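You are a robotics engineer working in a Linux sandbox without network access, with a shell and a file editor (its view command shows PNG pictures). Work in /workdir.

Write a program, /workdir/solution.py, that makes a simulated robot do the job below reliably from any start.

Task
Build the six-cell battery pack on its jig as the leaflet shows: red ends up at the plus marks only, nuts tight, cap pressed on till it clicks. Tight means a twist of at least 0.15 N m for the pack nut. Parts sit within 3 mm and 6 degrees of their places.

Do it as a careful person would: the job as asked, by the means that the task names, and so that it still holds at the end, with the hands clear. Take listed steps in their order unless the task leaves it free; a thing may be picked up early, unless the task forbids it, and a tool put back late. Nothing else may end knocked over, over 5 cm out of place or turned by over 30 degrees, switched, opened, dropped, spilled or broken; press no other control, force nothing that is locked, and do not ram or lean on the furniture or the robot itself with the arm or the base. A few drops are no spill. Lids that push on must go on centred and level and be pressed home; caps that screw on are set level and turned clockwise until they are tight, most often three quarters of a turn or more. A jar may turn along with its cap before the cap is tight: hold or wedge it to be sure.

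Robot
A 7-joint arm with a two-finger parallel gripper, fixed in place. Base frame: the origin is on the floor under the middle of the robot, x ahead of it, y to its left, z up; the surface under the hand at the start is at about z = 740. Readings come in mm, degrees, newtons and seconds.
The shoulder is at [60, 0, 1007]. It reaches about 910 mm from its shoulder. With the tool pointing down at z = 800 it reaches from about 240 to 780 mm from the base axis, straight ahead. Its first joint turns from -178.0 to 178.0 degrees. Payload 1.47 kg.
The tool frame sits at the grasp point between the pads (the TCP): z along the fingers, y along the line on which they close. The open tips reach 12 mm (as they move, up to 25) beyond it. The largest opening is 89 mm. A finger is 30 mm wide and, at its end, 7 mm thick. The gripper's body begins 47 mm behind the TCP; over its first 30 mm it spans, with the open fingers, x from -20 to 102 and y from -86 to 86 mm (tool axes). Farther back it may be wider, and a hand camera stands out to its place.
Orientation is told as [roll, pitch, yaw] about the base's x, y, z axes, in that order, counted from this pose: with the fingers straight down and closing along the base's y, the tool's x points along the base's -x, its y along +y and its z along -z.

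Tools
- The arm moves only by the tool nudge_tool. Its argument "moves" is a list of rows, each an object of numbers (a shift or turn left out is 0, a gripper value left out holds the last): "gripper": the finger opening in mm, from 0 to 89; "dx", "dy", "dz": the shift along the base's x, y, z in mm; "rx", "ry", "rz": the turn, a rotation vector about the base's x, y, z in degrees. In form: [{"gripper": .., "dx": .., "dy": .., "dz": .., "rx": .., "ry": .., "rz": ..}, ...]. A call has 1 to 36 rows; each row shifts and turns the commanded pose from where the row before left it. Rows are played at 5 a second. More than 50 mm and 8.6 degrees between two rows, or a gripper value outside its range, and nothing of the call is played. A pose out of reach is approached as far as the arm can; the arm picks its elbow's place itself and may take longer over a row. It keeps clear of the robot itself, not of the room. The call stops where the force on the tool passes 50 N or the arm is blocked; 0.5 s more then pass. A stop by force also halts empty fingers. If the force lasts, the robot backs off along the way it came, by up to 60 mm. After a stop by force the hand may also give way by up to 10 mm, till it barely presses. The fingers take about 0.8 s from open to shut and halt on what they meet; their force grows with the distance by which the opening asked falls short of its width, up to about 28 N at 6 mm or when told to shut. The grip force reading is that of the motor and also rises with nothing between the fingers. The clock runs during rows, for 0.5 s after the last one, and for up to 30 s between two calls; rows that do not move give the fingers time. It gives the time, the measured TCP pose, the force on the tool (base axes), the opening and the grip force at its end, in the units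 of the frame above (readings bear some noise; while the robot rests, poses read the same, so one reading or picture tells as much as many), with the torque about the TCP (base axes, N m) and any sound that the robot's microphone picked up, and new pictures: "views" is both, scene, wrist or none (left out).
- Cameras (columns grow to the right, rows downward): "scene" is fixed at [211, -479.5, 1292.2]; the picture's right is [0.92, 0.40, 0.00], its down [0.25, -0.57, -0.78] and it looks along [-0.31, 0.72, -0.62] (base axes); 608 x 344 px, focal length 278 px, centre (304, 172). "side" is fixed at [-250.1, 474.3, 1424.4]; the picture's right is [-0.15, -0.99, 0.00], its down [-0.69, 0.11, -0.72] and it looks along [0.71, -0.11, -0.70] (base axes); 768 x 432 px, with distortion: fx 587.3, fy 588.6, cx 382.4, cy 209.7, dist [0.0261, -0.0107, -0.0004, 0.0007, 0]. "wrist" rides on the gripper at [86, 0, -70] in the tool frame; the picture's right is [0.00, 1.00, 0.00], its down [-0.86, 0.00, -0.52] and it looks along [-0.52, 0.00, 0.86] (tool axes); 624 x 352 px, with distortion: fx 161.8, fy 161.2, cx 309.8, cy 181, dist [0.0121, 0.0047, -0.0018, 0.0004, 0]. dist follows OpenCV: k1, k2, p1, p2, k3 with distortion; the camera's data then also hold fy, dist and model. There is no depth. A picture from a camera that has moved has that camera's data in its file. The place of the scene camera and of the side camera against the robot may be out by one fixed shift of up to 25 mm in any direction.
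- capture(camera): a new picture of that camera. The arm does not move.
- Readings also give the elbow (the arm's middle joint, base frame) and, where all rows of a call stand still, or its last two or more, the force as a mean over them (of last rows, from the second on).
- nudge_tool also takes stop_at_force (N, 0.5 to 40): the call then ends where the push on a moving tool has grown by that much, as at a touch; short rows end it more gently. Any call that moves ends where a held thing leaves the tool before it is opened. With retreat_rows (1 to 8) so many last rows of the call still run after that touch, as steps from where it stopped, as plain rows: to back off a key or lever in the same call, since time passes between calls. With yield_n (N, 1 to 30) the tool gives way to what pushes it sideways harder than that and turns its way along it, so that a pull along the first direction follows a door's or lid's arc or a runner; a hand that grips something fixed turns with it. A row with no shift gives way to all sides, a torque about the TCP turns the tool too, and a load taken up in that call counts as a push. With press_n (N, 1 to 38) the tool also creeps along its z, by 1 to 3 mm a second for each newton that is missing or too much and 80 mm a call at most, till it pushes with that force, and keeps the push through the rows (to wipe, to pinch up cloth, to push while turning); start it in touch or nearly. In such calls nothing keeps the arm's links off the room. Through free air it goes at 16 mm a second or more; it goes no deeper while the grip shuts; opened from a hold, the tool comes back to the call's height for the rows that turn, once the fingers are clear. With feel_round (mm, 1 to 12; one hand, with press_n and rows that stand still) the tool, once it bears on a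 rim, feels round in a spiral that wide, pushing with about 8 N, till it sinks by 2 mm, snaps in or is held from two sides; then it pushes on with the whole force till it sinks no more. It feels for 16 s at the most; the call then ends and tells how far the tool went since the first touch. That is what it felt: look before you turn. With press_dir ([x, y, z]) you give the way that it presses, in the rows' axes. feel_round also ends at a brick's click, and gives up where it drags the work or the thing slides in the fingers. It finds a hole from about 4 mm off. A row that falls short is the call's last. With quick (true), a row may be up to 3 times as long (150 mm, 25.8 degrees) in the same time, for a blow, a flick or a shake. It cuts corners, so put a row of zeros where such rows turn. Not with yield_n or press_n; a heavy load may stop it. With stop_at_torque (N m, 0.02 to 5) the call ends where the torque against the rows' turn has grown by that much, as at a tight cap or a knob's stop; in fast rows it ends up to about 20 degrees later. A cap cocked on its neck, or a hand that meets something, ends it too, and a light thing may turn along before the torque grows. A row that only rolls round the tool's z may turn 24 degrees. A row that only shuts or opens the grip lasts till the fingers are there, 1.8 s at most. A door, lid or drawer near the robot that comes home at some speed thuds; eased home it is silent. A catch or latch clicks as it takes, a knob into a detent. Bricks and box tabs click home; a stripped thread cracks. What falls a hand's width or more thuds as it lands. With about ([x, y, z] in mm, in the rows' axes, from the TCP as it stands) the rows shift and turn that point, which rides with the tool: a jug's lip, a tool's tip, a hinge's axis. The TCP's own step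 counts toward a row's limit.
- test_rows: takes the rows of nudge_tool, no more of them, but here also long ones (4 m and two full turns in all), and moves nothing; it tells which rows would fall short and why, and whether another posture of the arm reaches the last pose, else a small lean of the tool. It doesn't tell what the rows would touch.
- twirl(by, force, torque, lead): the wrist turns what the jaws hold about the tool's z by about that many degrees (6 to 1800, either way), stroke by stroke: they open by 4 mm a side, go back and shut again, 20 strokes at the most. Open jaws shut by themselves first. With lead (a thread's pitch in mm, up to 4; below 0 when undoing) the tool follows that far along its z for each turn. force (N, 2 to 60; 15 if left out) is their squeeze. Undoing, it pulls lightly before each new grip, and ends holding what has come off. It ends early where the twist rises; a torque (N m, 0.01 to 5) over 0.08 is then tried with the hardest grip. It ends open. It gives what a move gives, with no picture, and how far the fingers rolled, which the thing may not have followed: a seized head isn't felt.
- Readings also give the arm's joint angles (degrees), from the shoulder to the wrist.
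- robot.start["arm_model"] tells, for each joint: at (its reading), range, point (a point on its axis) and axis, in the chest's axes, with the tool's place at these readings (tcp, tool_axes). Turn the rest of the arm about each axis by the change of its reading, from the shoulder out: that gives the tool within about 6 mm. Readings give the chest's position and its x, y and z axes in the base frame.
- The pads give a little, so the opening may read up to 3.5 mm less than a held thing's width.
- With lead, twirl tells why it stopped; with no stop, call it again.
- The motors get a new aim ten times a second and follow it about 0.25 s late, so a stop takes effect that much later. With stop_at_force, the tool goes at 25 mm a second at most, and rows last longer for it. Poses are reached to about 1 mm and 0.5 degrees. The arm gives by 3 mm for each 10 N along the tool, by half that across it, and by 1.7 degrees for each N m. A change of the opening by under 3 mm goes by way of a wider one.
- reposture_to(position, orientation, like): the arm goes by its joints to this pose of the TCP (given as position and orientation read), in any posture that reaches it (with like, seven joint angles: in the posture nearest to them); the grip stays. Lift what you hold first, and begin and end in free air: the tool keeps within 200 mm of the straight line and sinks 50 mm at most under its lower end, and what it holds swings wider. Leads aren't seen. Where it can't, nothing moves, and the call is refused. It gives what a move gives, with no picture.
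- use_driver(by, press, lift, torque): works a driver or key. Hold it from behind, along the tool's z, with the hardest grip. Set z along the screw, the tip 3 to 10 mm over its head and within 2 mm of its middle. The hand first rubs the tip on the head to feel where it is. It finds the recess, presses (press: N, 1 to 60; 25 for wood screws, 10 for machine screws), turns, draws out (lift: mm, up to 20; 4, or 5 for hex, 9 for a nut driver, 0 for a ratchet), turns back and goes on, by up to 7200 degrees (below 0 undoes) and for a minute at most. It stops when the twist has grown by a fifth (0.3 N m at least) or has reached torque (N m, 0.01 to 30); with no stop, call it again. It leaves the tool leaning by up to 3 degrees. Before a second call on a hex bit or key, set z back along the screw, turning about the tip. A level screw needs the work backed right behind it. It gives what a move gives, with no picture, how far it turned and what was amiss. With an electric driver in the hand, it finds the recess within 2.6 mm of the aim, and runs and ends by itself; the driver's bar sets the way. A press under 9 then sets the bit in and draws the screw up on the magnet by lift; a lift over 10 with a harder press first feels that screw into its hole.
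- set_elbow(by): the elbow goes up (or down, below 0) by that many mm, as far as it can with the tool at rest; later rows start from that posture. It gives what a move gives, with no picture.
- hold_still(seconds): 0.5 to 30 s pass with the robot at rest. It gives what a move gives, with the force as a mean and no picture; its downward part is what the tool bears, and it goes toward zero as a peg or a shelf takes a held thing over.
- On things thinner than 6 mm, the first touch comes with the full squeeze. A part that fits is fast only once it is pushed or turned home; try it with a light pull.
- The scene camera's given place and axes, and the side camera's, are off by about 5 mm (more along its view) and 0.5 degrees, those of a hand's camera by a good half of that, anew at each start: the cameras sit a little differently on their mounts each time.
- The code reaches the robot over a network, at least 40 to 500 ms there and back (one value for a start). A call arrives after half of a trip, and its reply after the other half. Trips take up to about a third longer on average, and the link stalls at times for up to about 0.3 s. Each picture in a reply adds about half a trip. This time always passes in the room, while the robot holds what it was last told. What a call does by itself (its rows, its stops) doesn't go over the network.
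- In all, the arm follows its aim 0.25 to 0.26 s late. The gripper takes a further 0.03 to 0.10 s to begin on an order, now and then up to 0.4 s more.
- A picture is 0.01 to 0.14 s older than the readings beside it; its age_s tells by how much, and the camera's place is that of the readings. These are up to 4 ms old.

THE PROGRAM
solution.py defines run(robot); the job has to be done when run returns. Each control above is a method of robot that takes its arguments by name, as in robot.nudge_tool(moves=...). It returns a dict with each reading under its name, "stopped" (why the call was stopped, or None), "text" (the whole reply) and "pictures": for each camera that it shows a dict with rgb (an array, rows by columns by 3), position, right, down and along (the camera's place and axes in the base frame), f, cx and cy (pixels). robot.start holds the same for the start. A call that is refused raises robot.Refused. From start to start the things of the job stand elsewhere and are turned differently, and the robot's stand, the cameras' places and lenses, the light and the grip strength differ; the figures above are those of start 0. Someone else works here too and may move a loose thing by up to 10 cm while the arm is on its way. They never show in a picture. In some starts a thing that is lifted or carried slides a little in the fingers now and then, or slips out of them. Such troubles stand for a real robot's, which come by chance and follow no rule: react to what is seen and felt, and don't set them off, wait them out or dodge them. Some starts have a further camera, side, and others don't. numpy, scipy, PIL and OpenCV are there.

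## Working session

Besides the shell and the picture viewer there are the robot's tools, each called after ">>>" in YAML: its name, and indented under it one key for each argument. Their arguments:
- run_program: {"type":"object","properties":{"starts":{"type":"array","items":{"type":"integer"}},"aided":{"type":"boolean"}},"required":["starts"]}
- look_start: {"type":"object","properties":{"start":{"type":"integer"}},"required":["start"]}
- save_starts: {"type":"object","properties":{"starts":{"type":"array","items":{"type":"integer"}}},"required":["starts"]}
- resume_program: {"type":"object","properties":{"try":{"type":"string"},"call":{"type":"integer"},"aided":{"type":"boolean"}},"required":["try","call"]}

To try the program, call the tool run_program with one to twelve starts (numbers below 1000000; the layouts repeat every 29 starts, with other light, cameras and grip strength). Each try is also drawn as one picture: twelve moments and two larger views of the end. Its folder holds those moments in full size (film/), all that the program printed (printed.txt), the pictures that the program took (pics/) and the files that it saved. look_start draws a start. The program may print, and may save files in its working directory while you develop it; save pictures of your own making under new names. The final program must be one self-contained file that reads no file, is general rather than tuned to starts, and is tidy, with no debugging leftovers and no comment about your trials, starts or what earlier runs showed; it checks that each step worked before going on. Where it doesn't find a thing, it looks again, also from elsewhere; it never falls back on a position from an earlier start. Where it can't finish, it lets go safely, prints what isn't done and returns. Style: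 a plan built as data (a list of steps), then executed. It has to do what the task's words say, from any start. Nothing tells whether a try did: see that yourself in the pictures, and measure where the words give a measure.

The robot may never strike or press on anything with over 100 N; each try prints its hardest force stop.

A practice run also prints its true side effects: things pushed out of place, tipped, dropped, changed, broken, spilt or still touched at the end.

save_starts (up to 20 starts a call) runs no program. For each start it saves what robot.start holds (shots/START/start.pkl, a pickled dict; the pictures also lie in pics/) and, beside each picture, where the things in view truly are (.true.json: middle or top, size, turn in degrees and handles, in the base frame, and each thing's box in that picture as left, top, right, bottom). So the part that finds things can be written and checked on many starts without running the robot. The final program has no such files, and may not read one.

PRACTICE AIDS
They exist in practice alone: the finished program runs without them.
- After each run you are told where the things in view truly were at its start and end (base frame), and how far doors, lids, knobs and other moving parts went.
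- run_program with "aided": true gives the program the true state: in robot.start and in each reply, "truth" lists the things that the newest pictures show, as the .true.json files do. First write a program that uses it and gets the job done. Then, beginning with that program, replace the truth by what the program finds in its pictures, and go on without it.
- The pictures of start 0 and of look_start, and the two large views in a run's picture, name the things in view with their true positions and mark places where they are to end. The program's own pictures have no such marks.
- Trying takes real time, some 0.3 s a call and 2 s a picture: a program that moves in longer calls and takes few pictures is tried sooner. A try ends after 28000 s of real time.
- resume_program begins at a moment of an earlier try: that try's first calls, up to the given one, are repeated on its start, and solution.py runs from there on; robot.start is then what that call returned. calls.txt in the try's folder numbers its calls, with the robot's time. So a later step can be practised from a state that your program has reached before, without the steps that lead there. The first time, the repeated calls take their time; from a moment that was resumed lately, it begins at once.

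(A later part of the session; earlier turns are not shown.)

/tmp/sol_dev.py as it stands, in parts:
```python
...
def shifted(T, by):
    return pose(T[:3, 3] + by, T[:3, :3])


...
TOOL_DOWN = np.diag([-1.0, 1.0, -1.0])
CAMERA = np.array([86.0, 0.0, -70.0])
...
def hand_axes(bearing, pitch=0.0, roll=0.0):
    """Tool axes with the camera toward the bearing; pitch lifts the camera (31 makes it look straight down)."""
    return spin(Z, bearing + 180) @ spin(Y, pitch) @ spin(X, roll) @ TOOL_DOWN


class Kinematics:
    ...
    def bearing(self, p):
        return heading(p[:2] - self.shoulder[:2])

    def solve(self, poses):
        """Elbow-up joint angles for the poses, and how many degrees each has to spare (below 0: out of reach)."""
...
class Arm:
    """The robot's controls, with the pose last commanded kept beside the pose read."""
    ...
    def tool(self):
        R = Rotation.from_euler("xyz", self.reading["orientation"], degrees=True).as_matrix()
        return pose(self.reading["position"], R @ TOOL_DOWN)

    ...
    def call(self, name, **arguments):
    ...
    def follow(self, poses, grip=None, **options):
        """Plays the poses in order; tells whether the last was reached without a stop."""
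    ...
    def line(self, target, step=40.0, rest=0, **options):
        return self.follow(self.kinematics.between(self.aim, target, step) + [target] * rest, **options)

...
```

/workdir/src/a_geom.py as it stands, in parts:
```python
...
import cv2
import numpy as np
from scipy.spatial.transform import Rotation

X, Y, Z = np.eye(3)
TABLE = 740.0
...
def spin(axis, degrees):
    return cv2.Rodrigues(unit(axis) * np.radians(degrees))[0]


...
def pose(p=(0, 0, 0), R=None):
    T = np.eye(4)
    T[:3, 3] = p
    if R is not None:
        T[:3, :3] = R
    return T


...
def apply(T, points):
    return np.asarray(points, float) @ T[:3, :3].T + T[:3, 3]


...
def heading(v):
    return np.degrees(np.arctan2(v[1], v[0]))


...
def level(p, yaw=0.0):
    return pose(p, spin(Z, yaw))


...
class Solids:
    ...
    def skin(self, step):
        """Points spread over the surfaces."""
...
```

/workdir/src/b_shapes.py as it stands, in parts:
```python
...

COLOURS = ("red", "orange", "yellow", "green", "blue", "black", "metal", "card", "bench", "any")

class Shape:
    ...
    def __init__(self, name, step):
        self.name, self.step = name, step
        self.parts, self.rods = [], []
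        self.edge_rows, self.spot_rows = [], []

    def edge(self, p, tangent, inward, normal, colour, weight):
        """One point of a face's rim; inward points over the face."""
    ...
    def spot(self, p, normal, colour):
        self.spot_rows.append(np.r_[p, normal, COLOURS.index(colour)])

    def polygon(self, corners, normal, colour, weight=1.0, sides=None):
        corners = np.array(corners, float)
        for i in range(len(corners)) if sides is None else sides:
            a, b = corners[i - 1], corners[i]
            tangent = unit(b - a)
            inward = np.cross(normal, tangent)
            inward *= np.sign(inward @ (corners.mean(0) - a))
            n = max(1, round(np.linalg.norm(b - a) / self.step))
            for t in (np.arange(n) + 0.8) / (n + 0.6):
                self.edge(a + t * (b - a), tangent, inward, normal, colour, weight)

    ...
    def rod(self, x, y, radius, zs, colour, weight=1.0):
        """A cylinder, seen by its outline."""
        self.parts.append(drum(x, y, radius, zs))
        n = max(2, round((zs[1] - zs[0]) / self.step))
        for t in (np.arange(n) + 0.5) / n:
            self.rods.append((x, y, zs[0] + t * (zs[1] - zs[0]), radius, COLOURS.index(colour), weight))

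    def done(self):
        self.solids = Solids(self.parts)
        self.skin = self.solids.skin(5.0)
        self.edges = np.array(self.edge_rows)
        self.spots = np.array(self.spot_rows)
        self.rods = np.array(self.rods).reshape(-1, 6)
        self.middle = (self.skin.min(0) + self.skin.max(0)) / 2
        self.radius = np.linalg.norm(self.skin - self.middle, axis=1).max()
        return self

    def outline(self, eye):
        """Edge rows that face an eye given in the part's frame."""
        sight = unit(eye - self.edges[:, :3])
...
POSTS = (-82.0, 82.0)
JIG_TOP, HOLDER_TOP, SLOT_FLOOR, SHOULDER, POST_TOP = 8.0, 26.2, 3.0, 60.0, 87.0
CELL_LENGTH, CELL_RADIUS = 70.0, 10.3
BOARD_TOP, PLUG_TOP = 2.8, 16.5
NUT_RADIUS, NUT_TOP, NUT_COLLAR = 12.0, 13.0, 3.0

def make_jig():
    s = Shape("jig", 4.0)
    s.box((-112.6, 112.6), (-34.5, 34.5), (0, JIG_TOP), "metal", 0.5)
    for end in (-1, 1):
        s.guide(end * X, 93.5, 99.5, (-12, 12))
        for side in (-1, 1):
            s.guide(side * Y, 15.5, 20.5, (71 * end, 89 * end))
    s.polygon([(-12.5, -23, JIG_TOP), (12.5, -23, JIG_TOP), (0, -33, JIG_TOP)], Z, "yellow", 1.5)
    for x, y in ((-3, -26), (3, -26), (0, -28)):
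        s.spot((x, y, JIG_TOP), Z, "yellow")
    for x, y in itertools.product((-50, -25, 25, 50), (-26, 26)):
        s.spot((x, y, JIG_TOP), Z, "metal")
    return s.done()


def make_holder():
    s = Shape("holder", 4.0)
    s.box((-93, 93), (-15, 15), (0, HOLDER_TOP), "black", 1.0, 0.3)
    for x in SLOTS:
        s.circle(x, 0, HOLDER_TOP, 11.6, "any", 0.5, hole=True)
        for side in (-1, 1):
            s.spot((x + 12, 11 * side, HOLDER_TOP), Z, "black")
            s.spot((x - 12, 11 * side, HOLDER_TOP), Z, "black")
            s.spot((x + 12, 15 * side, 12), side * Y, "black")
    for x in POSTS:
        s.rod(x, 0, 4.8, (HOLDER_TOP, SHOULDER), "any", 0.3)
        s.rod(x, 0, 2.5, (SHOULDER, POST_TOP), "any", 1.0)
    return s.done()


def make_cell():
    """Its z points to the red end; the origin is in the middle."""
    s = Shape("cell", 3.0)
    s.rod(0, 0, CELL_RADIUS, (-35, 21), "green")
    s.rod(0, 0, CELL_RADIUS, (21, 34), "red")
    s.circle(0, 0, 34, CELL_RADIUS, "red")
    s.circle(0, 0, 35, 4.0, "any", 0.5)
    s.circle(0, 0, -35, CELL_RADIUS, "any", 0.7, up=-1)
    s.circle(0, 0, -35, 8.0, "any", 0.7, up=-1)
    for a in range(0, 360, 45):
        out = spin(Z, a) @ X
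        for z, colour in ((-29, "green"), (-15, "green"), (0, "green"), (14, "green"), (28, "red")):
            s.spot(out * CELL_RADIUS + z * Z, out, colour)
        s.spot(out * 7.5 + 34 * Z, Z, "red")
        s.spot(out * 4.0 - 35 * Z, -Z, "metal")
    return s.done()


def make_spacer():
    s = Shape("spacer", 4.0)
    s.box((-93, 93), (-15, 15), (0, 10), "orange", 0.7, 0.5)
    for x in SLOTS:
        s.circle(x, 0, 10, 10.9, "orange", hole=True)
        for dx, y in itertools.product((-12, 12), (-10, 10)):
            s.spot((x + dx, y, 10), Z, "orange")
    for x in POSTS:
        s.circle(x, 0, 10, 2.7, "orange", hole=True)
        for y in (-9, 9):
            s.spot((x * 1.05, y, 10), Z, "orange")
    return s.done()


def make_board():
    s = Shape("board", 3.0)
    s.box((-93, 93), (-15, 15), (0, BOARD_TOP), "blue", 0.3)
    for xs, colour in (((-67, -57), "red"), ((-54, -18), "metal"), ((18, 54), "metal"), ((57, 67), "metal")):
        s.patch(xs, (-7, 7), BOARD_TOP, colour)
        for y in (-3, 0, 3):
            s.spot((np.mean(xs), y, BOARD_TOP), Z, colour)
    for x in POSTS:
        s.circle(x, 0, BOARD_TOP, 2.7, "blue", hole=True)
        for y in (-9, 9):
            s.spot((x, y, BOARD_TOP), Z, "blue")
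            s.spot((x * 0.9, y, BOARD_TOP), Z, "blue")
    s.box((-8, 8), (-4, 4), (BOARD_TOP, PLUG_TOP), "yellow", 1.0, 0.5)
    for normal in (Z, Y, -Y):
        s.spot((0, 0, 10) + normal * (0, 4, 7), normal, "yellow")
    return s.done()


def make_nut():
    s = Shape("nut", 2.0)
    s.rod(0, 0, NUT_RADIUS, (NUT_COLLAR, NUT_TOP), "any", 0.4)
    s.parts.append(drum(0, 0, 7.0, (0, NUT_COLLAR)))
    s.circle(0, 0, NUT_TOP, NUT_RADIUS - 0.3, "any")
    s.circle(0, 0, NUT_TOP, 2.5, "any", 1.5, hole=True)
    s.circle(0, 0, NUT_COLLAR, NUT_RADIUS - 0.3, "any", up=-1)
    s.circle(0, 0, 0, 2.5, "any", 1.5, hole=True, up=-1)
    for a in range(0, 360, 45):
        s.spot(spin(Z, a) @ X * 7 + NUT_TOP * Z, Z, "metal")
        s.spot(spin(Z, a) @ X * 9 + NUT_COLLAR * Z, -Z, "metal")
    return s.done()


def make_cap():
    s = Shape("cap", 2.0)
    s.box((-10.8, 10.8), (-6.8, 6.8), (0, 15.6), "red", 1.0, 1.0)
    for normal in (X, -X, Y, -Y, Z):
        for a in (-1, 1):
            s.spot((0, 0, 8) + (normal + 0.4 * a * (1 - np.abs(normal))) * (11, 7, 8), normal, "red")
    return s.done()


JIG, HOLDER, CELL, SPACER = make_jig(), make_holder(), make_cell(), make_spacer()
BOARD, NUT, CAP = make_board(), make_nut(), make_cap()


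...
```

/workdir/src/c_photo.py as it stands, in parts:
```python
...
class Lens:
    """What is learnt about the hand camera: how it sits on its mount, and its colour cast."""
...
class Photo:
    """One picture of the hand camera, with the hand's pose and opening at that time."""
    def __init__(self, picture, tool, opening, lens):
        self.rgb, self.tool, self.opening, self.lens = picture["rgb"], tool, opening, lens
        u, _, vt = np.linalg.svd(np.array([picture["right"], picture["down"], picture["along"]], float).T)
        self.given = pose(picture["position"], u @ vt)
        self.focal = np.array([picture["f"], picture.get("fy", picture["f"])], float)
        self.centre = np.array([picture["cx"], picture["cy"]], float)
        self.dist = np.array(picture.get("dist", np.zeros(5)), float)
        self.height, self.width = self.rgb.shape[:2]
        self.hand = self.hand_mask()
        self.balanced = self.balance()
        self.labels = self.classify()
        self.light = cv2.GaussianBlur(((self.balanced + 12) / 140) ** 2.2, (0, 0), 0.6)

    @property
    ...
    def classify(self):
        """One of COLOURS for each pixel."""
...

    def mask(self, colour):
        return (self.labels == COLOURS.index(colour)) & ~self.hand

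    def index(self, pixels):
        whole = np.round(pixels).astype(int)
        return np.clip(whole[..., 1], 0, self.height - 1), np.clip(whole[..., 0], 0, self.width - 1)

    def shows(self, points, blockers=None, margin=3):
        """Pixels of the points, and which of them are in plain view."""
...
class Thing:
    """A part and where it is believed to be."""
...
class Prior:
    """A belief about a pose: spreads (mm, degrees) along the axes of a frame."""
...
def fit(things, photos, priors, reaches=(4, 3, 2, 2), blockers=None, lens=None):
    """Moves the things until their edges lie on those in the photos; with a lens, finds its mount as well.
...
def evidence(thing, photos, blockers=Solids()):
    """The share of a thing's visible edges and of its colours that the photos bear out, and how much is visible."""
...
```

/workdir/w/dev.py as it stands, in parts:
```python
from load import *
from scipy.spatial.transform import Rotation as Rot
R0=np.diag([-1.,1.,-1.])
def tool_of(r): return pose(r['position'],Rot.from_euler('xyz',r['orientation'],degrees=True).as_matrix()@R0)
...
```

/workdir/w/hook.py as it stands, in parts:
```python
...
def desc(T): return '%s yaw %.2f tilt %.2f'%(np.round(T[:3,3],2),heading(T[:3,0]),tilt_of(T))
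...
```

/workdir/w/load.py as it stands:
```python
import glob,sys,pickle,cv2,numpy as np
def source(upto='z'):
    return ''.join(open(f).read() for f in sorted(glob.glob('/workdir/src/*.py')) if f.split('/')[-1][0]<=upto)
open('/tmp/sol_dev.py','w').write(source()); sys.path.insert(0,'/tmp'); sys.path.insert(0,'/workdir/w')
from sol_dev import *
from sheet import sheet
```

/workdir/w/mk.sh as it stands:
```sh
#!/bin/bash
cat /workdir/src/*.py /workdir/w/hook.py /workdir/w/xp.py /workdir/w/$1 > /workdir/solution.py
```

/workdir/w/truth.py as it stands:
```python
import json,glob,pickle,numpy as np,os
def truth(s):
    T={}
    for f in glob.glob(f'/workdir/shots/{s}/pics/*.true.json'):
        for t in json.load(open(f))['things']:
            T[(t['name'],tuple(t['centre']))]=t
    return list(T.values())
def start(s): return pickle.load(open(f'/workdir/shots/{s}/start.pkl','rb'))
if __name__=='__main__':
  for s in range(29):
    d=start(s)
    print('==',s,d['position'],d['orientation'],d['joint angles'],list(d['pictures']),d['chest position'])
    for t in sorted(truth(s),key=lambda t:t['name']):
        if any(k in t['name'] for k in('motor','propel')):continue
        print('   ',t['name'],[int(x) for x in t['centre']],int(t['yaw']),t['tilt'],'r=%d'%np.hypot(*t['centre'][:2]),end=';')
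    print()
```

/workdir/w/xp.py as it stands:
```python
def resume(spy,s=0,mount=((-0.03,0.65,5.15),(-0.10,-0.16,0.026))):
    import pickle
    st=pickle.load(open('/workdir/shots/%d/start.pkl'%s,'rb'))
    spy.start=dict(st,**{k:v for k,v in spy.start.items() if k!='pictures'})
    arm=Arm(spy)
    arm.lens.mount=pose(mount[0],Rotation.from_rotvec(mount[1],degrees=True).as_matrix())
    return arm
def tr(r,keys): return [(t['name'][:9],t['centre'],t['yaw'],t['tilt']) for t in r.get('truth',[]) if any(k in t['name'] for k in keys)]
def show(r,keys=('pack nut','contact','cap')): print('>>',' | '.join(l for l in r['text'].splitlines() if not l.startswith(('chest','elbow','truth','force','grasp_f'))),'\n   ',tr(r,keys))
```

View /workdir/w/a.png

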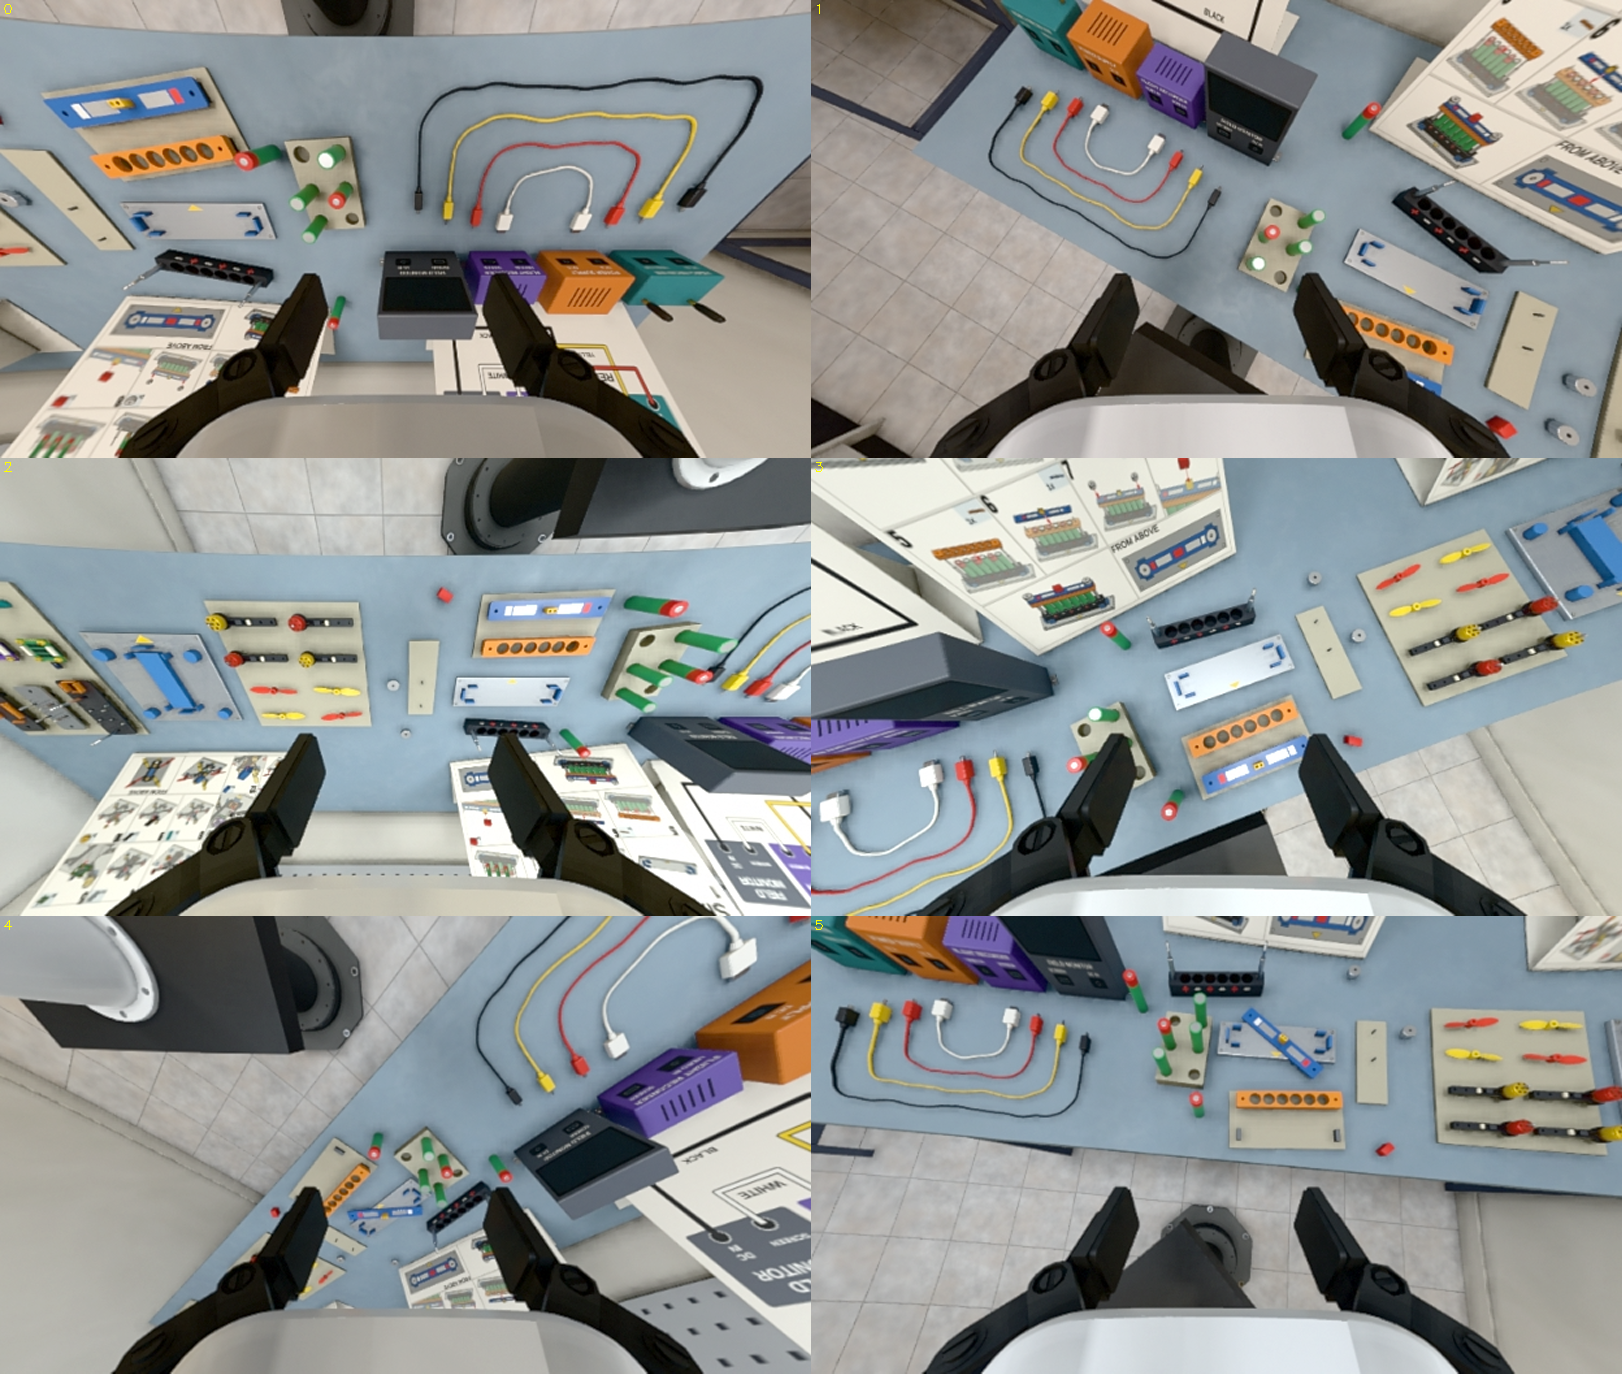

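```bash
cd /workdir; python3 - <<'E'
s=open('src/b_shapes.py').read()
s=s.replace('''COLOURS = ("red", "orange", "yellow", "green", "blue", "black", "metal", "card", "bench", "any")''','''COLOURS = ("red", "orange", "yellow", "green", "blue", "black", "metal", "card", "bench", "any", "dot")''')
s=s.replace('''        self.edge_rows, self.spot_rows = [], []
''','''        self.edge_rows, self.spot_rows = [], []
        self.probes, self.keys, self.stances = [], [], []
''')
s=s.replace('''    def polygon(self,''','''    def probe(self, colour, weight, points):
        """Points that show the colour from all sides or, with a weight below 0, that don't."""
        points = np.array(list(points), float)
        self.probes.append((colour, weight, points))

    def stance(self, rolls, span=360, step=15):
        """Ways to lie: rolled about its x by these angles, and then facing any way."""
        self.stances += [spin(Z, yaw) @ spin(X, roll) for roll in rolls for yaw in range(0, span, step)]

    def polygon(self,''',1)
s=s.replace("JIG_TOP, HOLDER_TOP, SLOT_FLOOR, SHOULDER, POST_TOP = 8.0, 26.2, 3.0, 60.0, 87.0","JIG_TOP, HOLDER_TOP, SLOT_FLOOR, SHOULDER, POST_TOP = 8.0, 26.2, 4.0, 62.0, 87.0")
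s=s.replace('''

def make_jig():''','''

def grid(*axes):
    return list(itertools.product(*axes))


def frame_round(x, y, zs):
    """Points on a level rectangle with these half sides."""
    xs, ys = (np.linspace(-h, h, max(2, round(h / 6)) + 2)[1:-1] for h in (x, y))
    return grid(xs, (-y, y), zs), grid((-x, x), ys, zs)


def ring(radius, zs):
    return [spin(Z, a) @ (radius, 0, z) for a, z in grid(range(0, 360, 45), zs)]


def make_jig():''',1)
s=s.replace('''        s.spot((x, y, JIG_TOP), Z, "metal")
    return s.done()''','''        s.spot((x, y, JIG_TOP), Z, "metal")
    s.probe("metal", 1.0, grid(range(-60, 61, 15), (-28, -10, 10, 28), [7]) + grid((-106, 106), (-20, 0, 20), [7]))
    s.probe("blue", 1.0, grid((-96, 96), (-6, 0, 6), [14]) + grid((-84, -76, 76, 84), (-18, 18), [14]))
    s.probe("yellow", 0.3, grid((-3, 3), [-26], [JIG_TOP]))
    for points in frame_round(121, 43, [4]):
        s.probe("metal", -0.4, points)
    s.keys = [("blue", 8, (96, 0, 14)), ("metal", 20, (0, 0, 7))]
    s.stance([0], step=8)
    return s.done()''')
s=s.replace('''        s.rod(x, 0, 2.5, (SHOULDER, POST_TOP), "any", 1.0)
''','''        s.rod(x, 0, 2.5, (SHOULDER, POST_TOP), "any", 1.0)
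    s.probe("black", 1.0, grid(range(-88, 89, 11), (-10, 10), (5, 21)))
    s.probe("metal", 0.15, grid(POSTS, [0], (40, 50, 60, 70)))
    for points in frame_round(99, 21, (8, 22)):
        s.probe("black", -0.4, points)
    s.keys = [("black", 10, (0, 0, 13))]
    s.stance([0, 90, -90], 180, 12)
''')
s=s.replace('''        s.spot(out * 4.0 - 35 * Z, -Z, "metal")
''','''        s.spot(out * 4.0 - 35 * Z, -Z, "metal")
    s.probe("green", 1.0, ring(6, (-22, -10, 2, 14)))
    s.probe("red", 0.4, ring(6, [28]))
    s.probe("green", -0.6, ring(15, (-22, -10, 2, 14)))
    s.probe("green", -0.4, ring(5, (-41, 29)))
    s.keys = [("green", 7, (0, 0, -4))]
    s.stance([0, 180], 1)
    s.stance([90])
''')
s=s.replace('''            s.spot((x * 1.05, y, 10), Z, "orange")
''','''            s.spot((x * 1.05, y, 10), Z, "orange")
    s.probe("orange", 1.0, grid(range(-72, 73, 24), (-11, 11), [6]) + grid((-88, -78, 78, 88), (-9, 9), [6]))
    for points in frame_round(99, 21, [6]):
        s.probe("orange", -0.5, points)
    s.keys = [("orange", 9, (0, 0, 6))]
    s.stance([0, 90], 180, 12)
''')
s=s.replace('''        s.spot((0, 0, 10) + normal * (0, 4, 7), normal, "yellow")
''','''        s.spot((0, 0, 10) + normal * (0, 4, 7), normal, "yellow")
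    s.probe("blue", 1.0, grid(range(-84, 85, 12), (-11, 11), [2]) + grid((-88, -74, 74, 88), (-5, 5), [2]))
    s.probe("yellow", 0.3, grid((-4, 0, 4), [0], (6, 12)))
    s.probe("red", 0.2, grid([-62], (-3, 3), [BOARD_TOP]))
    s.probe("metal", 0.2, grid((-46, -36, -26, 26, 36, 46, 62), [0], [BOARD_TOP]))
    for points in frame_round(99, 21, [2]):
        s.probe("blue", -0.4, points)
    s.keys = [("blue", 9, (0, 0, 2)), ("yellow", 4, (0, 0, 10))]
    s.stance([0, 35, -35, 90, -90, 140, -140], step=12)
''')
s=s.replace('''        s.spot(spin(Z, a) @ X * 9 + NUT_COLLAR * Z, -Z, "metal")
''','''        s.spot(spin(Z, a) @ X * 9 + NUT_COLLAR * Z, -Z, "metal")
    s.probe("metal", 1.0, ring(7.5, [11]))
    s.probe("dot", 0.8, [(0, 0, NUT_TOP - 0.5)])
    s.probe("metal", -0.7, ring(17, [10]))
    s.keys = [("metal", 6, (0, 0, 10)), ("dot", 2, (0, 0, NUT_TOP))]
    s.stance([0, 180], 1)
    s.stance([25, 50, 90], step=30)
''')
s=s.replace('''            s.spot((0, 0, 8) + (normal + 0.4 * a * (1 - np.abs(normal))) * (11, 7, 8), normal, "red")
''','''            s.spot((0, 0, 8) + (normal + 0.4 * a * (1 - np.abs(normal))) * (11, 7, 8), normal, "red")
    s.probe("red", 1.0, grid((-8, 0, 8), (-4, 4), (4, 12)))
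    for points in frame_round(15, 11, (4, 12)):
        s.probe("red", -0.5, points)
    s.keys = [("red", 6, (0, 0, 8))]
    s.stance([0], 180)
''')
s=s.replace("        self.rods = np.array(self.rods).reshape(-1, 6)\n","        self.rods = np.array(self.rods).reshape(-1, 6)\n        self.stances = np.array(self.stances)\n")
open('src/b_shapes.py','w').write(s)
s=open('src/c_photo.py').read()
s=s.replace('''    def mask(self, colour):''','''    def dots(self):
        """How much each pixel is like a small dark hole in something lighter."""
        grey = cv2.GaussianBlur(self.balanced.mean(2), (0, 0), 0.7)
        best = np.zeros_like(grey)
        for radius in (2.5, 4.0, 6.0):
            around = [cv2.warpAffine(grey, np.array([[1, 0, radius * np.cos(a)], [0, 1, radius * np.sin(a)]]), grey.shape[::-1],
                                     borderMode=cv2.BORDER_REPLICATE) for a in np.arange(12) * np.pi / 6]
            best = np.maximum(best, 1 - (grey + 10) / (np.min(around, 0) + 10))
        return np.clip(cv2.dilate(best, np.ones((3, 3), np.uint8)) / 0.2, 0, 1)

    def mask(self, colour):''')
s=s.replace("        self.labels = self.classify()\n","        self.labels = self.classify()\n        self.holes = self.dots()\n")
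open('src/c_photo.py','w').write(s)
E
cat > src/c_search.py <<'E'


# ---------------------------------------------------------------- finding parts

class Hull:
    """For a grid of points over the bench, the share of the photos in which each shows in each colour."""

    def __init__(self, photos, centre, reach, step, top=84):
        self.low = np.array([centre[0] - reach, centre[1] - reach, TABLE])
        self.step = step
        axes = [np.arange(0, span + 1, step) for span in (2 * reach, 2 * reach, top)]
        self.size = np.array([len(axis) for axis in axes])
        points = (np.stack(np.meshgrid(*axes, indexing="ij"), -1).reshape(-1, 3) + self.low).astype(np.float32)
        votes, views = np.zeros((len(COLOURS), len(points)), np.float32), np.full(len(points), 0.3, np.float32)
        for photo in photos:
            pixels, seen = photo.shows(points)
            seen = np.flatnonzero(seen)
            at = photo.index(pixels[seen])
            weight = (200 / np.maximum(np.linalg.norm(points[seen] - photo.eye, axis=1), 150)) ** 2
            votes[photo.labels[at], seen] += weight
            votes[-1, seen] += weight * photo.holes[at]
            views[seen] += weight - 0.27 * (views[seen] == np.float32(0.3))
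        self.share = dict(zip(COLOURS, (votes / views).reshape(-1, *self.size)))

    def read(self, colour, points):
        at = ((points - self.low) / self.step).reshape(-1, 3).T
        return ndimage.map_coordinates(self.share[colour], at, order=1, mode="nearest").reshape(points.shape[:-1])

    def peaks(self, colour, size, count):
        """The middles of the clearest patches of a colour that are about twice the size wide."""
        spread = size / self.step
        inner = ndimage.gaussian_filter(self.share[colour] ** 2, (0.6 * spread, 0.6 * spread, 0.4 * spread), mode="nearest")
        relief = inner - ndimage.gaussian_filter(inner, (2 * spread + 1, 2 * spread + 1, 0))
        best, height = relief.max(2), relief.argmax(2)
        xs, ys = np.indices(best.shape)
        peaks = []
        while len(peaks) < count and best.max() > 0.02:
            x, y = np.unravel_index(best.argmax(), best.shape)
            peaks.append(self.low + self.step * np.array([x, y, height[x, y]]))
            best[np.hypot(xs - x, ys - y) < max(2.5 * size, 10) / self.step] = 0
        return peaks

    def likeness(self, shape, places, turns):
        """How well the shape's colours are borne out in each of these poses."""
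        score = np.zeros(len(places))
        for colour, weight, points in shape.probes:
            score += weight * self.read(colour, places[:, None] + points @ turns.transpose(0, 2, 1)).mean(1)
        foot = places[:, 2] + (turns[:, 2] @ shape.corners.T).min(1) - TABLE
        return score - 0.03 * np.maximum(-foot - 1.5, 0) - 0.01 * np.maximum(foot - 22, 0)

    def climb(self, shape, T, random):
        """The likeliest pose near T, and its score."""
        place, turn = apply(T, shape.middle), T[:3, :3]
        for spread in (7, 6, 5, 4, 3, 3, 2, 2, 1.5, 1, 1):
            steps = random.normal(0, spread, (80, 3)) * np.where(shape.extent > 100, 1.5, 0.7)
            twists = random.normal(0, spread, (80, 3)) * shape.freedom
            turns = turn @ Rotation.from_rotvec(twists).as_matrix()
            best = np.argsort(-self.likeness(shape, place + steps @ turn.T - turns @ shape.middle, turns))[:8]
            place, turn = place + turn @ steps[best].mean(0), turn @ cv2.Rodrigues(twists[best].mean(0))[0]
        T = pose(place - turn @ shape.middle, turn)
        return self.likeness(shape, T[None, :3, 3], T[None, :3, :3])[0], T

    def guesses(self, shape, count):
        """The likeliest poses of a shape, best first."""
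        starts = []
        for colour, size, anchor in shape.keys:
            for peak in self.peaks(colour, size, 4 * count):
                places = peak - shape.stances @ anchor
                scores = self.likeness(shape, places, shape.stances)
                starts.append((scores.max(), pose(places[scores.argmax()], shape.stances[scores.argmax()])))
        random = np.random.default_rng(0)
        ranked = sorted((self.climb(shape, T, random) for _, T in sorted(starts, key=lambda s: -s[0])[:2 * count]),
                        key=lambda s: -s[0])
        kept = []
        for score, T in ranked:
            if all(np.linalg.norm(apply(T, shape.middle) - apply(other, shape.middle)) > 12 for _, other in kept):
                kept.append((score, T))
        return kept[:count]
E
python3 - <<'E'
s=open('/workdir/src/a_geom.py').read()
s=s.replace("import numpy as np\n","import numpy as np\nfrom scipy import ndimage\n")
open('/workdir/src/a_geom.py','w').write(s)
s=open('/workdir/src/b_shapes.py').read()
s=s.replace('''        self.radius = np.linalg.norm(self.skin - self.middle, axis=1).max()
''','''        self.radius = np.linalg.norm(self.skin - self.middle, axis=1).max()
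        self.extent = np.ptp(self.skin, axis=0)
        self.corners = self.skin[ConvexHull(self.skin).vertices]
        self.freedom = 1.2 / np.hypot(np.roll(self.extent, 1), np.roll(self.extent, 2))
''')
open('/workdir/src/b_shapes.py','w').write(s)
s=open('/workdir/src/a_geom.py').read()
s=s.replace("from scipy.spatial.transform","from scipy.spatial import ConvexHull\nfrom scipy.spatial.transform")
open('/workdir/src/a_geom.py','w').write(s)
E
cd w; cat > t1.py <<'E'
from dev import *
from truth import *
import time
ims=[]
for s in range(29):
    d=start(s); lens=Lens(); p=Photo(d['pictures']['wrist'],tool_of(d),d['gripper_width'],lens)
    t=time.time(); H=Hull([p],(400,100),520,4,20); g=H.guesses(JIG,4); out=[]
    for sc,T in g:
        j=Thing(JIG,level(np.r_[T[:2,3],740],heading(T[:3,0]))); fit([j],[p],[Prior(j.T,(8,8,1),(.1,.1,5))],(4,3,2,2)); out.append('%.2f %s %d %s'%(sc,j.T[:2,3].round(),heading(j.T[:3,0]),np.round(evidence(j,[p])[:2],2)))
    print(s,'%.1fs'%(time.time()-t),' | '.join(out[:3]))
E
python3 t1.py
```

```text
0 0.3s 1.63 [339. 402.] -44 [0.73 0.99] | 1.18 [343. 401.] -48 [0.3  0.76] | 0.73 [370. 371.] 135 [0.26 0.27]
1 0.3s 1.64 [448. 365.] 135 [0.66 0.86] | 1.01 [987. -92.] 141 [0.37 0.27] | 0.91 [421. 350.] -89 [0.2  0.52]
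2 0.4s 0.81 [481. 396.] -45 [0.75 0.65] | 0.78 [369.  77.] 49 [0.12 0.56] | 0.77 [290. 160.] 41 [0.12 0.44]
3 0.5s 1.55 [441. 364.] 135 [0.62 0.78] | 1.50 [441. 364.] -44 [0.67 0.78] | 0.97 [446. 375.] -35 [0.27 0.48]
4 0.4s 1.88 [335. 400.] -45 [0.68 0.86] | 0.84 [747. -66.] -139 [0.35 0.45] | 0.71 [774. -38.] -144 [0.25 0.39]
5 0.4s 1.79 [485. 400.] -45 [0.66 0.99] | 1.36 [481. 396.] -39 [0.34 0.52] | 0.63 [314. 129.] 47 [0.16 0.5 ]
6 0.4s 1.83 [ 477. -157.] -89 [0.77 0.99] | 0.75 [ 397. -218.] -10 [0.34 0.35] | 0.63 [ 401. -101.] -158 [0.21 0.35]
7 0.3s 1.62 [484. 327.] 134 [0.61 0.82] | 1.43 [481. 325.] -42 [0.44 0.78] | 1.01 [495. 334.] -56 [0.21 0.44]
8 0.4s 1.73 [411. 465.] -45 [0.68 0.9 ] | 1.23 [406. 460.] -40 [0.39 0.52] | 0.80 [140. 318.] 61 [0.18 0.55]
9 0.4s 1.77 [421. -61.] -89 [0.72 0.82] | 0.70 [416. -89.] -85 [0.22 0.27] | 0.62 [344.  -3.] -167 [0.22 0.35]
10 0.5s 2.06 [ 426. -164.] -89 [0.85 0.99] | 1.75 [ 426. -163.] 90 [0.74 0.86] | 0.79 [ 426. -204.] -89 [0.27 0.35]
11 0.4s 1.93 [429. -61.] -90 [0.81 0.9 ] | 1.55 [429. -61.] 89 [0.72 0.78] | 0.76 [429. -43.] 89 [0.4  0.31]
12 0.3s 1.92 [374. 435.] -45 [0.77 0.99]
13 0.4s 1.62 [ 422. -157.] 90 [0.68 0.78] | 1.00 [ 432. -158.] 82 [0.37 0.48] | 0.95 [ 268. -149.] 91 [0.29 0.35]
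14 0.5s 1.10 [376. 427.] -45 [0.66 0.48] | 0.92 [376. 427.] 134 [0.63 0.48] | 0.64 [405. 393.] 140 [0.15 0.31]
15 0.4s 1.80 [446. 365.] -45 [0.73 0.78] | 1.48 [446. 365.] 134 [0.67 0.73] | 0.93 [441. 257.] -137 [0.36 0.48]
16 0.4s 2.00 [ 474. -113.] -90 [0.78 0.99] | 0.73 [ 474. -154.] 89 [0.32 0.35] | 0.63 [ 786. -334.] 133 [0.26 0.44]
17 0.4s 1.27 [520. 366.] -44 [0.66 0.78] | 1.22 [521. 366.] -44 [0.65 0.78] | 0.88 [506. 356.] 122 [0.41 0.44]
18 0.4s 1.68 [409. 473.] 134 [0.66 0.86] | 0.79 [276. 220.] 53 [0.22 0.5 ] | 0.74 [813.  15.] 40 [0.25 0.5 ]
19 0.4s 1.93 [427. -57.] -90 [0.87 0.99] | 0.73 [427. -28.] 90 [0.35 0.31] | 0.67 [700.  66.] -134 [0.26 0.48]
20 0.4s 1.84 [516. 363.] -44 [0.73 0.9 ] | 1.82 [516. 363.] -44 [0.73 0.9 ] | 0.69 [541. 330.] 135 [0.19 0.31]
21 0.4s 1.50 [518. 364.] -44 [0.71 0.73] | 1.00 [511. 357.] 127 [0.35 0.48] | 0.92 [522. 369.] 139 [0.42 0.52]
22 0.5s 1.55 [410. 472.] 134 [0.61 0.69] | 1.13 [396. 461.] 124 [0.37 0.52] | 1.05 [383. 455.] -66 [0.39 0.52]
23 0.4s 1.74 [414. 396.] -44 [0.75 0.95] | 0.75 [441. 369.] 135 [0.33 0.31] | 0.73 [383. 426.] -45 [0.3  0.31]
24 0.5s 0.61 [ 415. -106.] 58 [0.09 0.35] | 0.61 [ 442. -119.] 82 [0.09 0.44] | 0.53 [453. -66.] 54 [0.13 0.22]
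25 0.4s 1.56 [482. 332.] -44 [0.69 0.82] | 0.68 [270. 174.] 31 [0.18 0.35] | 0.63 [245. 169.] 34 [0.18 0.35]
26 0.5s 1.12 [513. 367.] -45 [0.61 0.61] | 0.86 [498. 358.] 122 [0.43 0.44] | 0.71 [ 52. 407.] -86 [0.14 0.35]
27 0.4s 1.11 [486. 329.] -45 [0.72 0.48] | 0.87 [272. 149.] 46 [0.14 0.48] | 0.78 [264. 126.] 43 [0.17 0.47]
28 0.4s 1.52 [475. -70.] -90 [0.63 0.82] | 0.72 [ 470. -110.] -83 [0.21 0.27] | 0.64 [475. -47.] 89 [0.36 0.31]
```

```bash
cd /workdir/w; cat > e11.py <<'E'
def experiment(spy):
    arm=Arm(spy); K=arm.kinematics
    P=[arm.photo(spy.start)]
    def view(c,b,pitch):
        R=hand_axes(b,pitch); return pose(np.array(c)-R@CAMERA,R)
    def findjig():
        H=Hull(P,(400,100),520,4,20); out=[]
        for sc,T in H.guesses(JIG,4):
            yaw=heading(T[:3,0])+(180 if T[:2,1]@T[:2,3]<0 else 0)
            j=Thing(JIG,level(np.r_[T[:2,3],740],yaw)); fit([j],P,[Prior(j.T,(8,8,1),(.1,.1,5))],(4,3,2,2)); e=evidence(j,P); out.append((e[0]+0.3*e[1],j))
        return max(out,key=lambda o:o[0])
    e,jig=findjig(); print(e,desc(jig.T))
    b=K.bearing(arm.tool[:3,3])
    arm.line(shifted(arm.aim,Z*(1040-arm.aim[2,3]))) if 0 else arm.follow([shifted(arm.aim,Z*(1040-arm.aim[2,3])*t) for t in (0.5,1)])
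    b=float(np.clip(b,-20,50)); T=pose(K.shoulder*(1,1,0)+400*(spin(Z,b)@X)+1020*Z,hand_axes(b+90,20)); q,sp=K.solve(T); print(q.round(),sp,T[:3,3])
    o=Rotation.from_matrix(T[:3,:3]@TOOL_DOWN).as_euler('xyz',degrees=True)
    r=arm.call('reposture_to',position=T[:3,3].tolist(),orientation=o.tolist(),like=q[0].tolist()); arm.aim=T
    if e<0.7:
        P.append(arm.photo()); e,jig=findjig(); print(e,desc(jig.T))
    yaw=heading(jig.T[:3,0]); spy.tag='survey'
    for x,y,z,side,pitch in ((-130,-100,310,180,25),(-130,-30,310,180,25),(-10,-20,300,180,15),(-10,-90,300,180,15),(130,-100,310,0,25),(130,-30,310,0,25),(70,10,200,0,0),(-70,10,200,180,0)):
        T=view(apply(jig.T,(x,y,z)),yaw+side,pitch); q,sp=K.solve(T)
        ok=arm.line(T,rest=1); arm.photo(); print(ok,q[0].round(),sp.round(),np.round(arm.reading['joint angles']),np.round(arm.tool[:3,3]-arm.aim[:3,3],1))
E
./mk.sh e11.py
```

```text
(no output)
```

>>> run_program:
  starts: [5,19,24]
  aided: true

```text
start 5: the program ran to its end; ended at 27 s after 18 calls; force stops 0; side effects: none; picture: runs/015_start5/film.png
truly, at the start (base frame, mm): cell holder middle [505.0, 554.0, 783.0], turned -53.0 degrees; battery cell middle [277.0, 498.0, 780.0], turned -45.0 degrees; battery cell middle [230.0, 400.0, 775.0], turned -40.0 degrees; battery cell middle [287.0, 602.0, 775.0], turned 176.0 degrees; battery cell middle [351.0, 498.0, 780.0], turned -45.0 degrees; battery cell middle [248.0, 562.0, 775.0], turned 141.0 degrees; battery cell middle [387.0, 535.0, 780.0], turned -45.0 degrees; cell spacer middle [386.0, 331.0, 760.0], turned -37.0 degrees; contact board middle [453.0, 170.0, 752.0], turned 157.0 degrees; pack nut middle [493.0, 321.0, 746.0], turned 168.0 degrees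; pack nut middle [616.0, 335.0, 746.0], turned 117.0 degrees; connector cap middle [595.0, 265.0, 747.0], turned -115.0 degrees; red motor arm middle [635.0, 44.0, 770.0], turned -45.0 degrees; yellow motor arm middle [681.0, 90.0, 770.0], turned -45.0 degrees; yellow motor arm middle [727.0, -48.0, 770.0], turned -45.0 degrees; yellow propeller middle [734.0, 143.0, 750.0], turned -47.0 degrees
truly, at the end (base frame, mm): cell holder middle [505.0, 554.0, 783.0], turned -53.0 degrees; battery cell middle [277.0, 498.0, 780.0], turned -45.0 degrees; battery cell middle [230.0, 400.0, 775.0], turned -40.0 degrees; battery cell middle [287.0, 602.0, 775.0], turned 176.0 degrees; battery cell middle [351.0, 498.0, 780.0], turned -45.0 degrees; battery cell middle [248.0, 562.0, 775.0], turned 141.0 degrees; battery cell middle [387.0, 535.0, 780.0], turned -45.0 degrees; cell spacer middle [386.0, 331.0, 760.0], turned -37.0 degrees; contact board middle [453.0, 170.0, 752.0], turned 157.0 degrees; pack nut middle [493.0, 321.0, 746.0], turned 168.0 degrees; pack nut middle [616.0, 335.0, 746.0], turned 117.0 degrees; connector cap middle [595.0, 265.0, 747.0], turned -115.0 degrees; pack parts board middle [367.0, 306.0, 747.0], turned -37.0 degrees; nut board middle [659.0, 272.0, 747.0], turned -42.0 degrees; cell stand middle [332.0, 516.0, 750.0], turned -45.0 degrees; battery pack leaflet middle [685.0, 623.0, 873.0], turned -37.0 degrees
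0.9570533051394121 [485.16 400.06 741.81] yaw -45.20 tilt 0.05
[[  -6.  -13.    0.  123.   20.   75. -107.]] [62.9122612] [ 458.66508609   33.95073334 1020.        ]
True [  42.    5.    0.  116.   28.   63. -106.] [69.] [  20.    6.   23.  116.   26.   62. -105.] [-0.3  2.5 -1. ]
True [  42.   18.    0.   99.   27.   67. -104.] [71.] [ 22.  19.  23. 100.  20.  64. -99.] [-0.9  1.9 -1.1]
True [  32.   22.    0.   91.   15.   71. -108.] [66.] [  18.   23.   18.   91.    9.   70. -104.] [ 0.4  1.6 -0.7]
True [  30.    9.    0.  109.   16.   67. -111.] [64.] [  14.   10.   18.  109.   13.   66. -109.] [ 1.2  1.7 -1. ]
True [ 43.   5.   0. 117. -29.  61. 103.] [69.] [ 32.   5.  12. 116. -30.  62. 104.] [-0.7  0.6 -0.4]
True [ 44.  18.   0. 100. -28.  65. 102.] [73.] [ 33.  18.  12.  99. -32.  67. 104.] [1.  2.2 0.7]
True [45. 29.  0. 94.  0. 57. 90.] [69.] [ 30.  31.  19.  93. -11.  58.  97.] [ 0.6  2.7 -0.6]
True [ 42.  29.   0.  94.   0.  57. -93.] [69.] [  4.  40.  49.  92. -33.  64. -74.] [ 0.4 -0.3 -0.3]

start 19: the program ran to its end; ended at 27 s after 18 calls; force stops 0; side effects: none; picture: runs/015_start19/film.png
truly, at the start (base frame, mm): cell holder middle [538.0, -56.0, 783.0], turned -78.0 degrees; battery cell middle [372.0, 150.0, 780.0], turned -90.0 degrees; battery cell middle [375.0, 41.0, 775.0], turned -34.0 degrees; battery cell middle [321.0, 160.0, 775.0], turned -28.0 degrees; battery cell middle [423.0, 98.0, 780.0], turned -90.0 degrees; battery cell middle [476.0, 150.0, 780.0], turned -90.0 degrees; battery cell middle [475.0, 98.0, 780.0], turned -90.0 degrees; cell spacer middle [301.0, -78.0, 760.0], turned -91.0 degrees; contact board middle [201.0, -39.0, 751.0], turned 89.0 degrees; pack nut middle [379.0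, -148.0, 748.0], turned 124.0 degrees; pack nut middle [466.0, -121.0, 751.0], turned -75.0 degrees; connector cap middle [226.0, -270.0, 748.0], turned 81.0 degrees; cell stand middle [423.0, 124.0, 750.0], turned -90.0 degrees; battery pack leaflet middle [696.0, 50.0, 873.0], turned -93.0 degrees; pack parts board middle [270.0, -78.0, 747.0], turned -91.0 degrees; black plug middle [385.0, 310.0, 747.0], turned -90.0 degrees
truly, at the end (base frame, mm): cell holder middle [538.0, -56.0, 783.0], turned -78.0 degrees; battery cell middle [372.0, 150.0, 780.0], turned -90.0 degrees; battery cell middle [375.0, 41.0, 775.0], turned -34.0 degrees; battery cell middle [321.0, 160.0, 775.0], turned -28.0 degrees; battery cell middle [423.0, 98.0, 780.0], turned -90.0 degrees; battery cell middle [476.0, 150.0, 780.0], turned -90.0 degrees; battery cell middle [475.0, 98.0, 780.0], turned -90.0 degrees; cell spacer middle [301.0, -78.0, 760.0], turned -91.0 degrees; contact board middle [201.0, -39.0, 751.0], turned 89.0 degrees; pack nut middle [379.0, -148.0, 748.0], turned 124.0 degrees; pack nut middle [466.0, -121.0, 751.0], turned -75.0 degrees; connector cap middle [226.0, -270.0, 748.0], turned 81.0 degrees; pack parts board middle [270.0, -78.0, 747.0], turned -91.0 degrees; nut board middle [400.0, -242.0, 747.0], turned -90.0 degrees; cell stand middle [423.0, 124.0, 750.0], turned -90.0 degrees; battery pack leaflet middle [696.0, 50.0, 873.0], turned -93.0 degrees
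1.167696667076601 [426.81 -56.87 740.96] yaw -90.01 tilt 0.02
[[  -4.  -13.    0.  123.   20.   75. -107.]] [62.90020876] [ 457.20505348   47.40323598 1020.        ]
True [ -15.  -38.    0.  154.   25.   72. -114.] [32.] [  -7.  -38.   -6.  154.   22.   70. -111.] [-0.7  0.5 -0.1]
True [ -11.  -22.    0.  143.   27.   66. -114.] [43.] [  -4.  -22.   -6.  143.   24.   65. -111.] [0.3 1.3 0.3]
True [ -26.  -14.    0.  134.   15.   67. -122.] [52.] [ -11.  -15.  -14.  134.   11.   67. -119.] [0.8 0.1 0.6]
True [ -31.  -27.    0.  145.   14.   71. -127.] [41.] [ -16.  -28.  -13.  145.    8.   70. -121.] [0.6 1.4 1.2]
True [-11. -39.   0. 157. -28.  60.  93.] [29.] [-51. -49.  36. 158.   5.  54.  65.] [ 0.   0.2 -0. ]
True [ -9. -23.   0. 145. -30.  57.  97.] [41.] [-60. -34.  47. 147.   0.  50.  73.] [ 0.9 -0.3 -0.1]
True [ -6.  -9.   0. 144.   0.  45.  84.] [42.] [-55. -14.  48. 144.  14.  46.  73.] [-1.  -0.1  0.1]
True [ -11.   -8.    0.  143.    0.   45. -101.] [43.] [ -34.   -9.   24.  143.    5.   45. -104.] [ 0.2 -0.3 -0. ]

start 24: the program ran to its end; ended at 32 s after 19 calls; force stops 0; side effects: none; picture: runs/015_start24/film.png
truly, at the start (base frame, mm): cell holder middle [582.0, 312.0, 783.0], turned 113.0 degrees; battery cell middle [369.0, 419.0, 780.0], turned -52.0 degrees; battery cell middle [280.0, 345.0, 775.0], turned 38.0 degrees; battery cell middle [306.0, 393.0, 775.0], turned 5.0 degrees; battery cell middle [442.0, 410.0, 780.0], turned -52.0 degrees; battery cell middle [239.0, 421.0, 775.0], turned 139.0 degrees; battery cell middle [483.0, 442.0, 780.0], turned -52.0 degrees; cell spacer middle [409.0, 148.0, 760.0], turned -44.0 degrees; contact board middle [549.0, -20.0, 748.0], turned -143.0 degrees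; pack nut middle [622.0, 87.0, 752.0], turned -56.0 degrees; pack nut middle [704.0, 193.0, 746.0], turned 107.0 degrees; connector cap middle [574.0, 54.0, 754.0], turned -56.0 degrees; black plug middle [195.0, 492.0, 747.0], turned -45.0 degrees; yellow plug middle [173.0, 541.0, 747.0], turned -45.0 degrees; red plug middle [145.0, 584.0, 747.0], turned -45.0 degrees; white plug middle [117.0, 626.0, 746.0], turned -45.0 degrees
truly, at the end (base frame, mm): cell holder middle [582.0, 312.0, 783.0], turned 113.0 degrees; battery cell middle [369.0, 419.0, 780.0], turned -52.0 degrees; battery cell middle [280.0, 345.0, 775.0], turned 38.0 degrees; battery cell middle [306.0, 393.0, 775.0], turned 5.0 degrees; battery cell middle [442.0, 410.0, 780.0], turned -52.0 degrees; battery cell middle [239.0, 421.0, 775.0], turned 139.0 degrees; battery cell middle [483.0, 442.0, 780.0], turned -52.0 degrees; cell spacer middle [409.0, 148.0, 760.0], turned -44.0 degrees; contact board middle [549.0, -20.0, 748.0], turned -143.0 degrees; pack nut middle [622.0, 87.0, 752.0], turned -56.0 degrees; pack nut middle [704.0, 193.0, 746.0], turned 107.0 degrees; connector cap middle [574.0, 54.0, 754.0], turned -56.0 degrees; pack parts board middle [387.0, 126.0, 747.0], turned -44.0 degrees; cell stand middle [426.0, 431.0, 750.0], turned -52.0 degrees; nut board middle [622.0, 87.0, 747.0], turned -56.0 degrees; battery pack leaflet middle [706.0, 422.0, 873.0], turned -45.0 degrees
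0.27210309664815485 [434.11  -1.7  740.08] yaw -166.52 tilt 0.01
[[  39.  -13.    0.  123.   20.   75. -107.]] [62.92034756] [ 317.21504387  306.41777725 1020.        ]
0.9454648528380967 [481.11 262.65 740.51] yaw -44.99 tilt 0.02
True [  27.  -10.    0.  132.   26.   68. -119.] [54.] [  35.  -10.   -7.  132.   24.   68. -118.] [ 0.3 -0.2  2.2]
True [  30.    3.    0.  118.   26.   68. -117.] [58.] [  36.    3.   -6.  118.   26.   69. -116.] [-0.2  0.9  1.6]
True [  19.   10.    0.  107.   14.   70. -122.] [53.] [  29.   10.  -11.  106.   16.   71. -123.] [ 2.  -0.   1.9]
True [  15.   -2.    0.  121.   14.   69. -126.] [49.] [  28.   -2.  -12.  121.   14.   69. -125.] [ 0.1 -0.1  1.4]
True [ 28. -11.   0. 136. -31.  52.  92.] [50.] [ 15. -12.  13. 136. -28.  51.  90.] [ 0.   0.2 -0.2]
True [ 31.   1.   0. 122. -30.  55.  93.] [64.] [ 16.   2.  15. 122. -30.  55.  94.] [-0.1 -0.8 -0.2]
True [ 34.  13.   0. 118.   0.  49.  79.] [68.] [ 16.  14.  19. 118.  -6.  50.  83.] [-0.7  0.3  0.8]
True [  30.   14.    0.  116.    0.   50. -105.] [70.] [ -6.  18.  39. 116. -14.  51. -94.] [-0.3  0.6  0.8]
```

```bash
cd /workdir/w; sed -i 's/; print(ok,q\[0\].*$//; s/; print(q.round(),sp,T\[:3,3\])//' e11.py; ./mk.sh e11.py
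```

```text
(no output)
```

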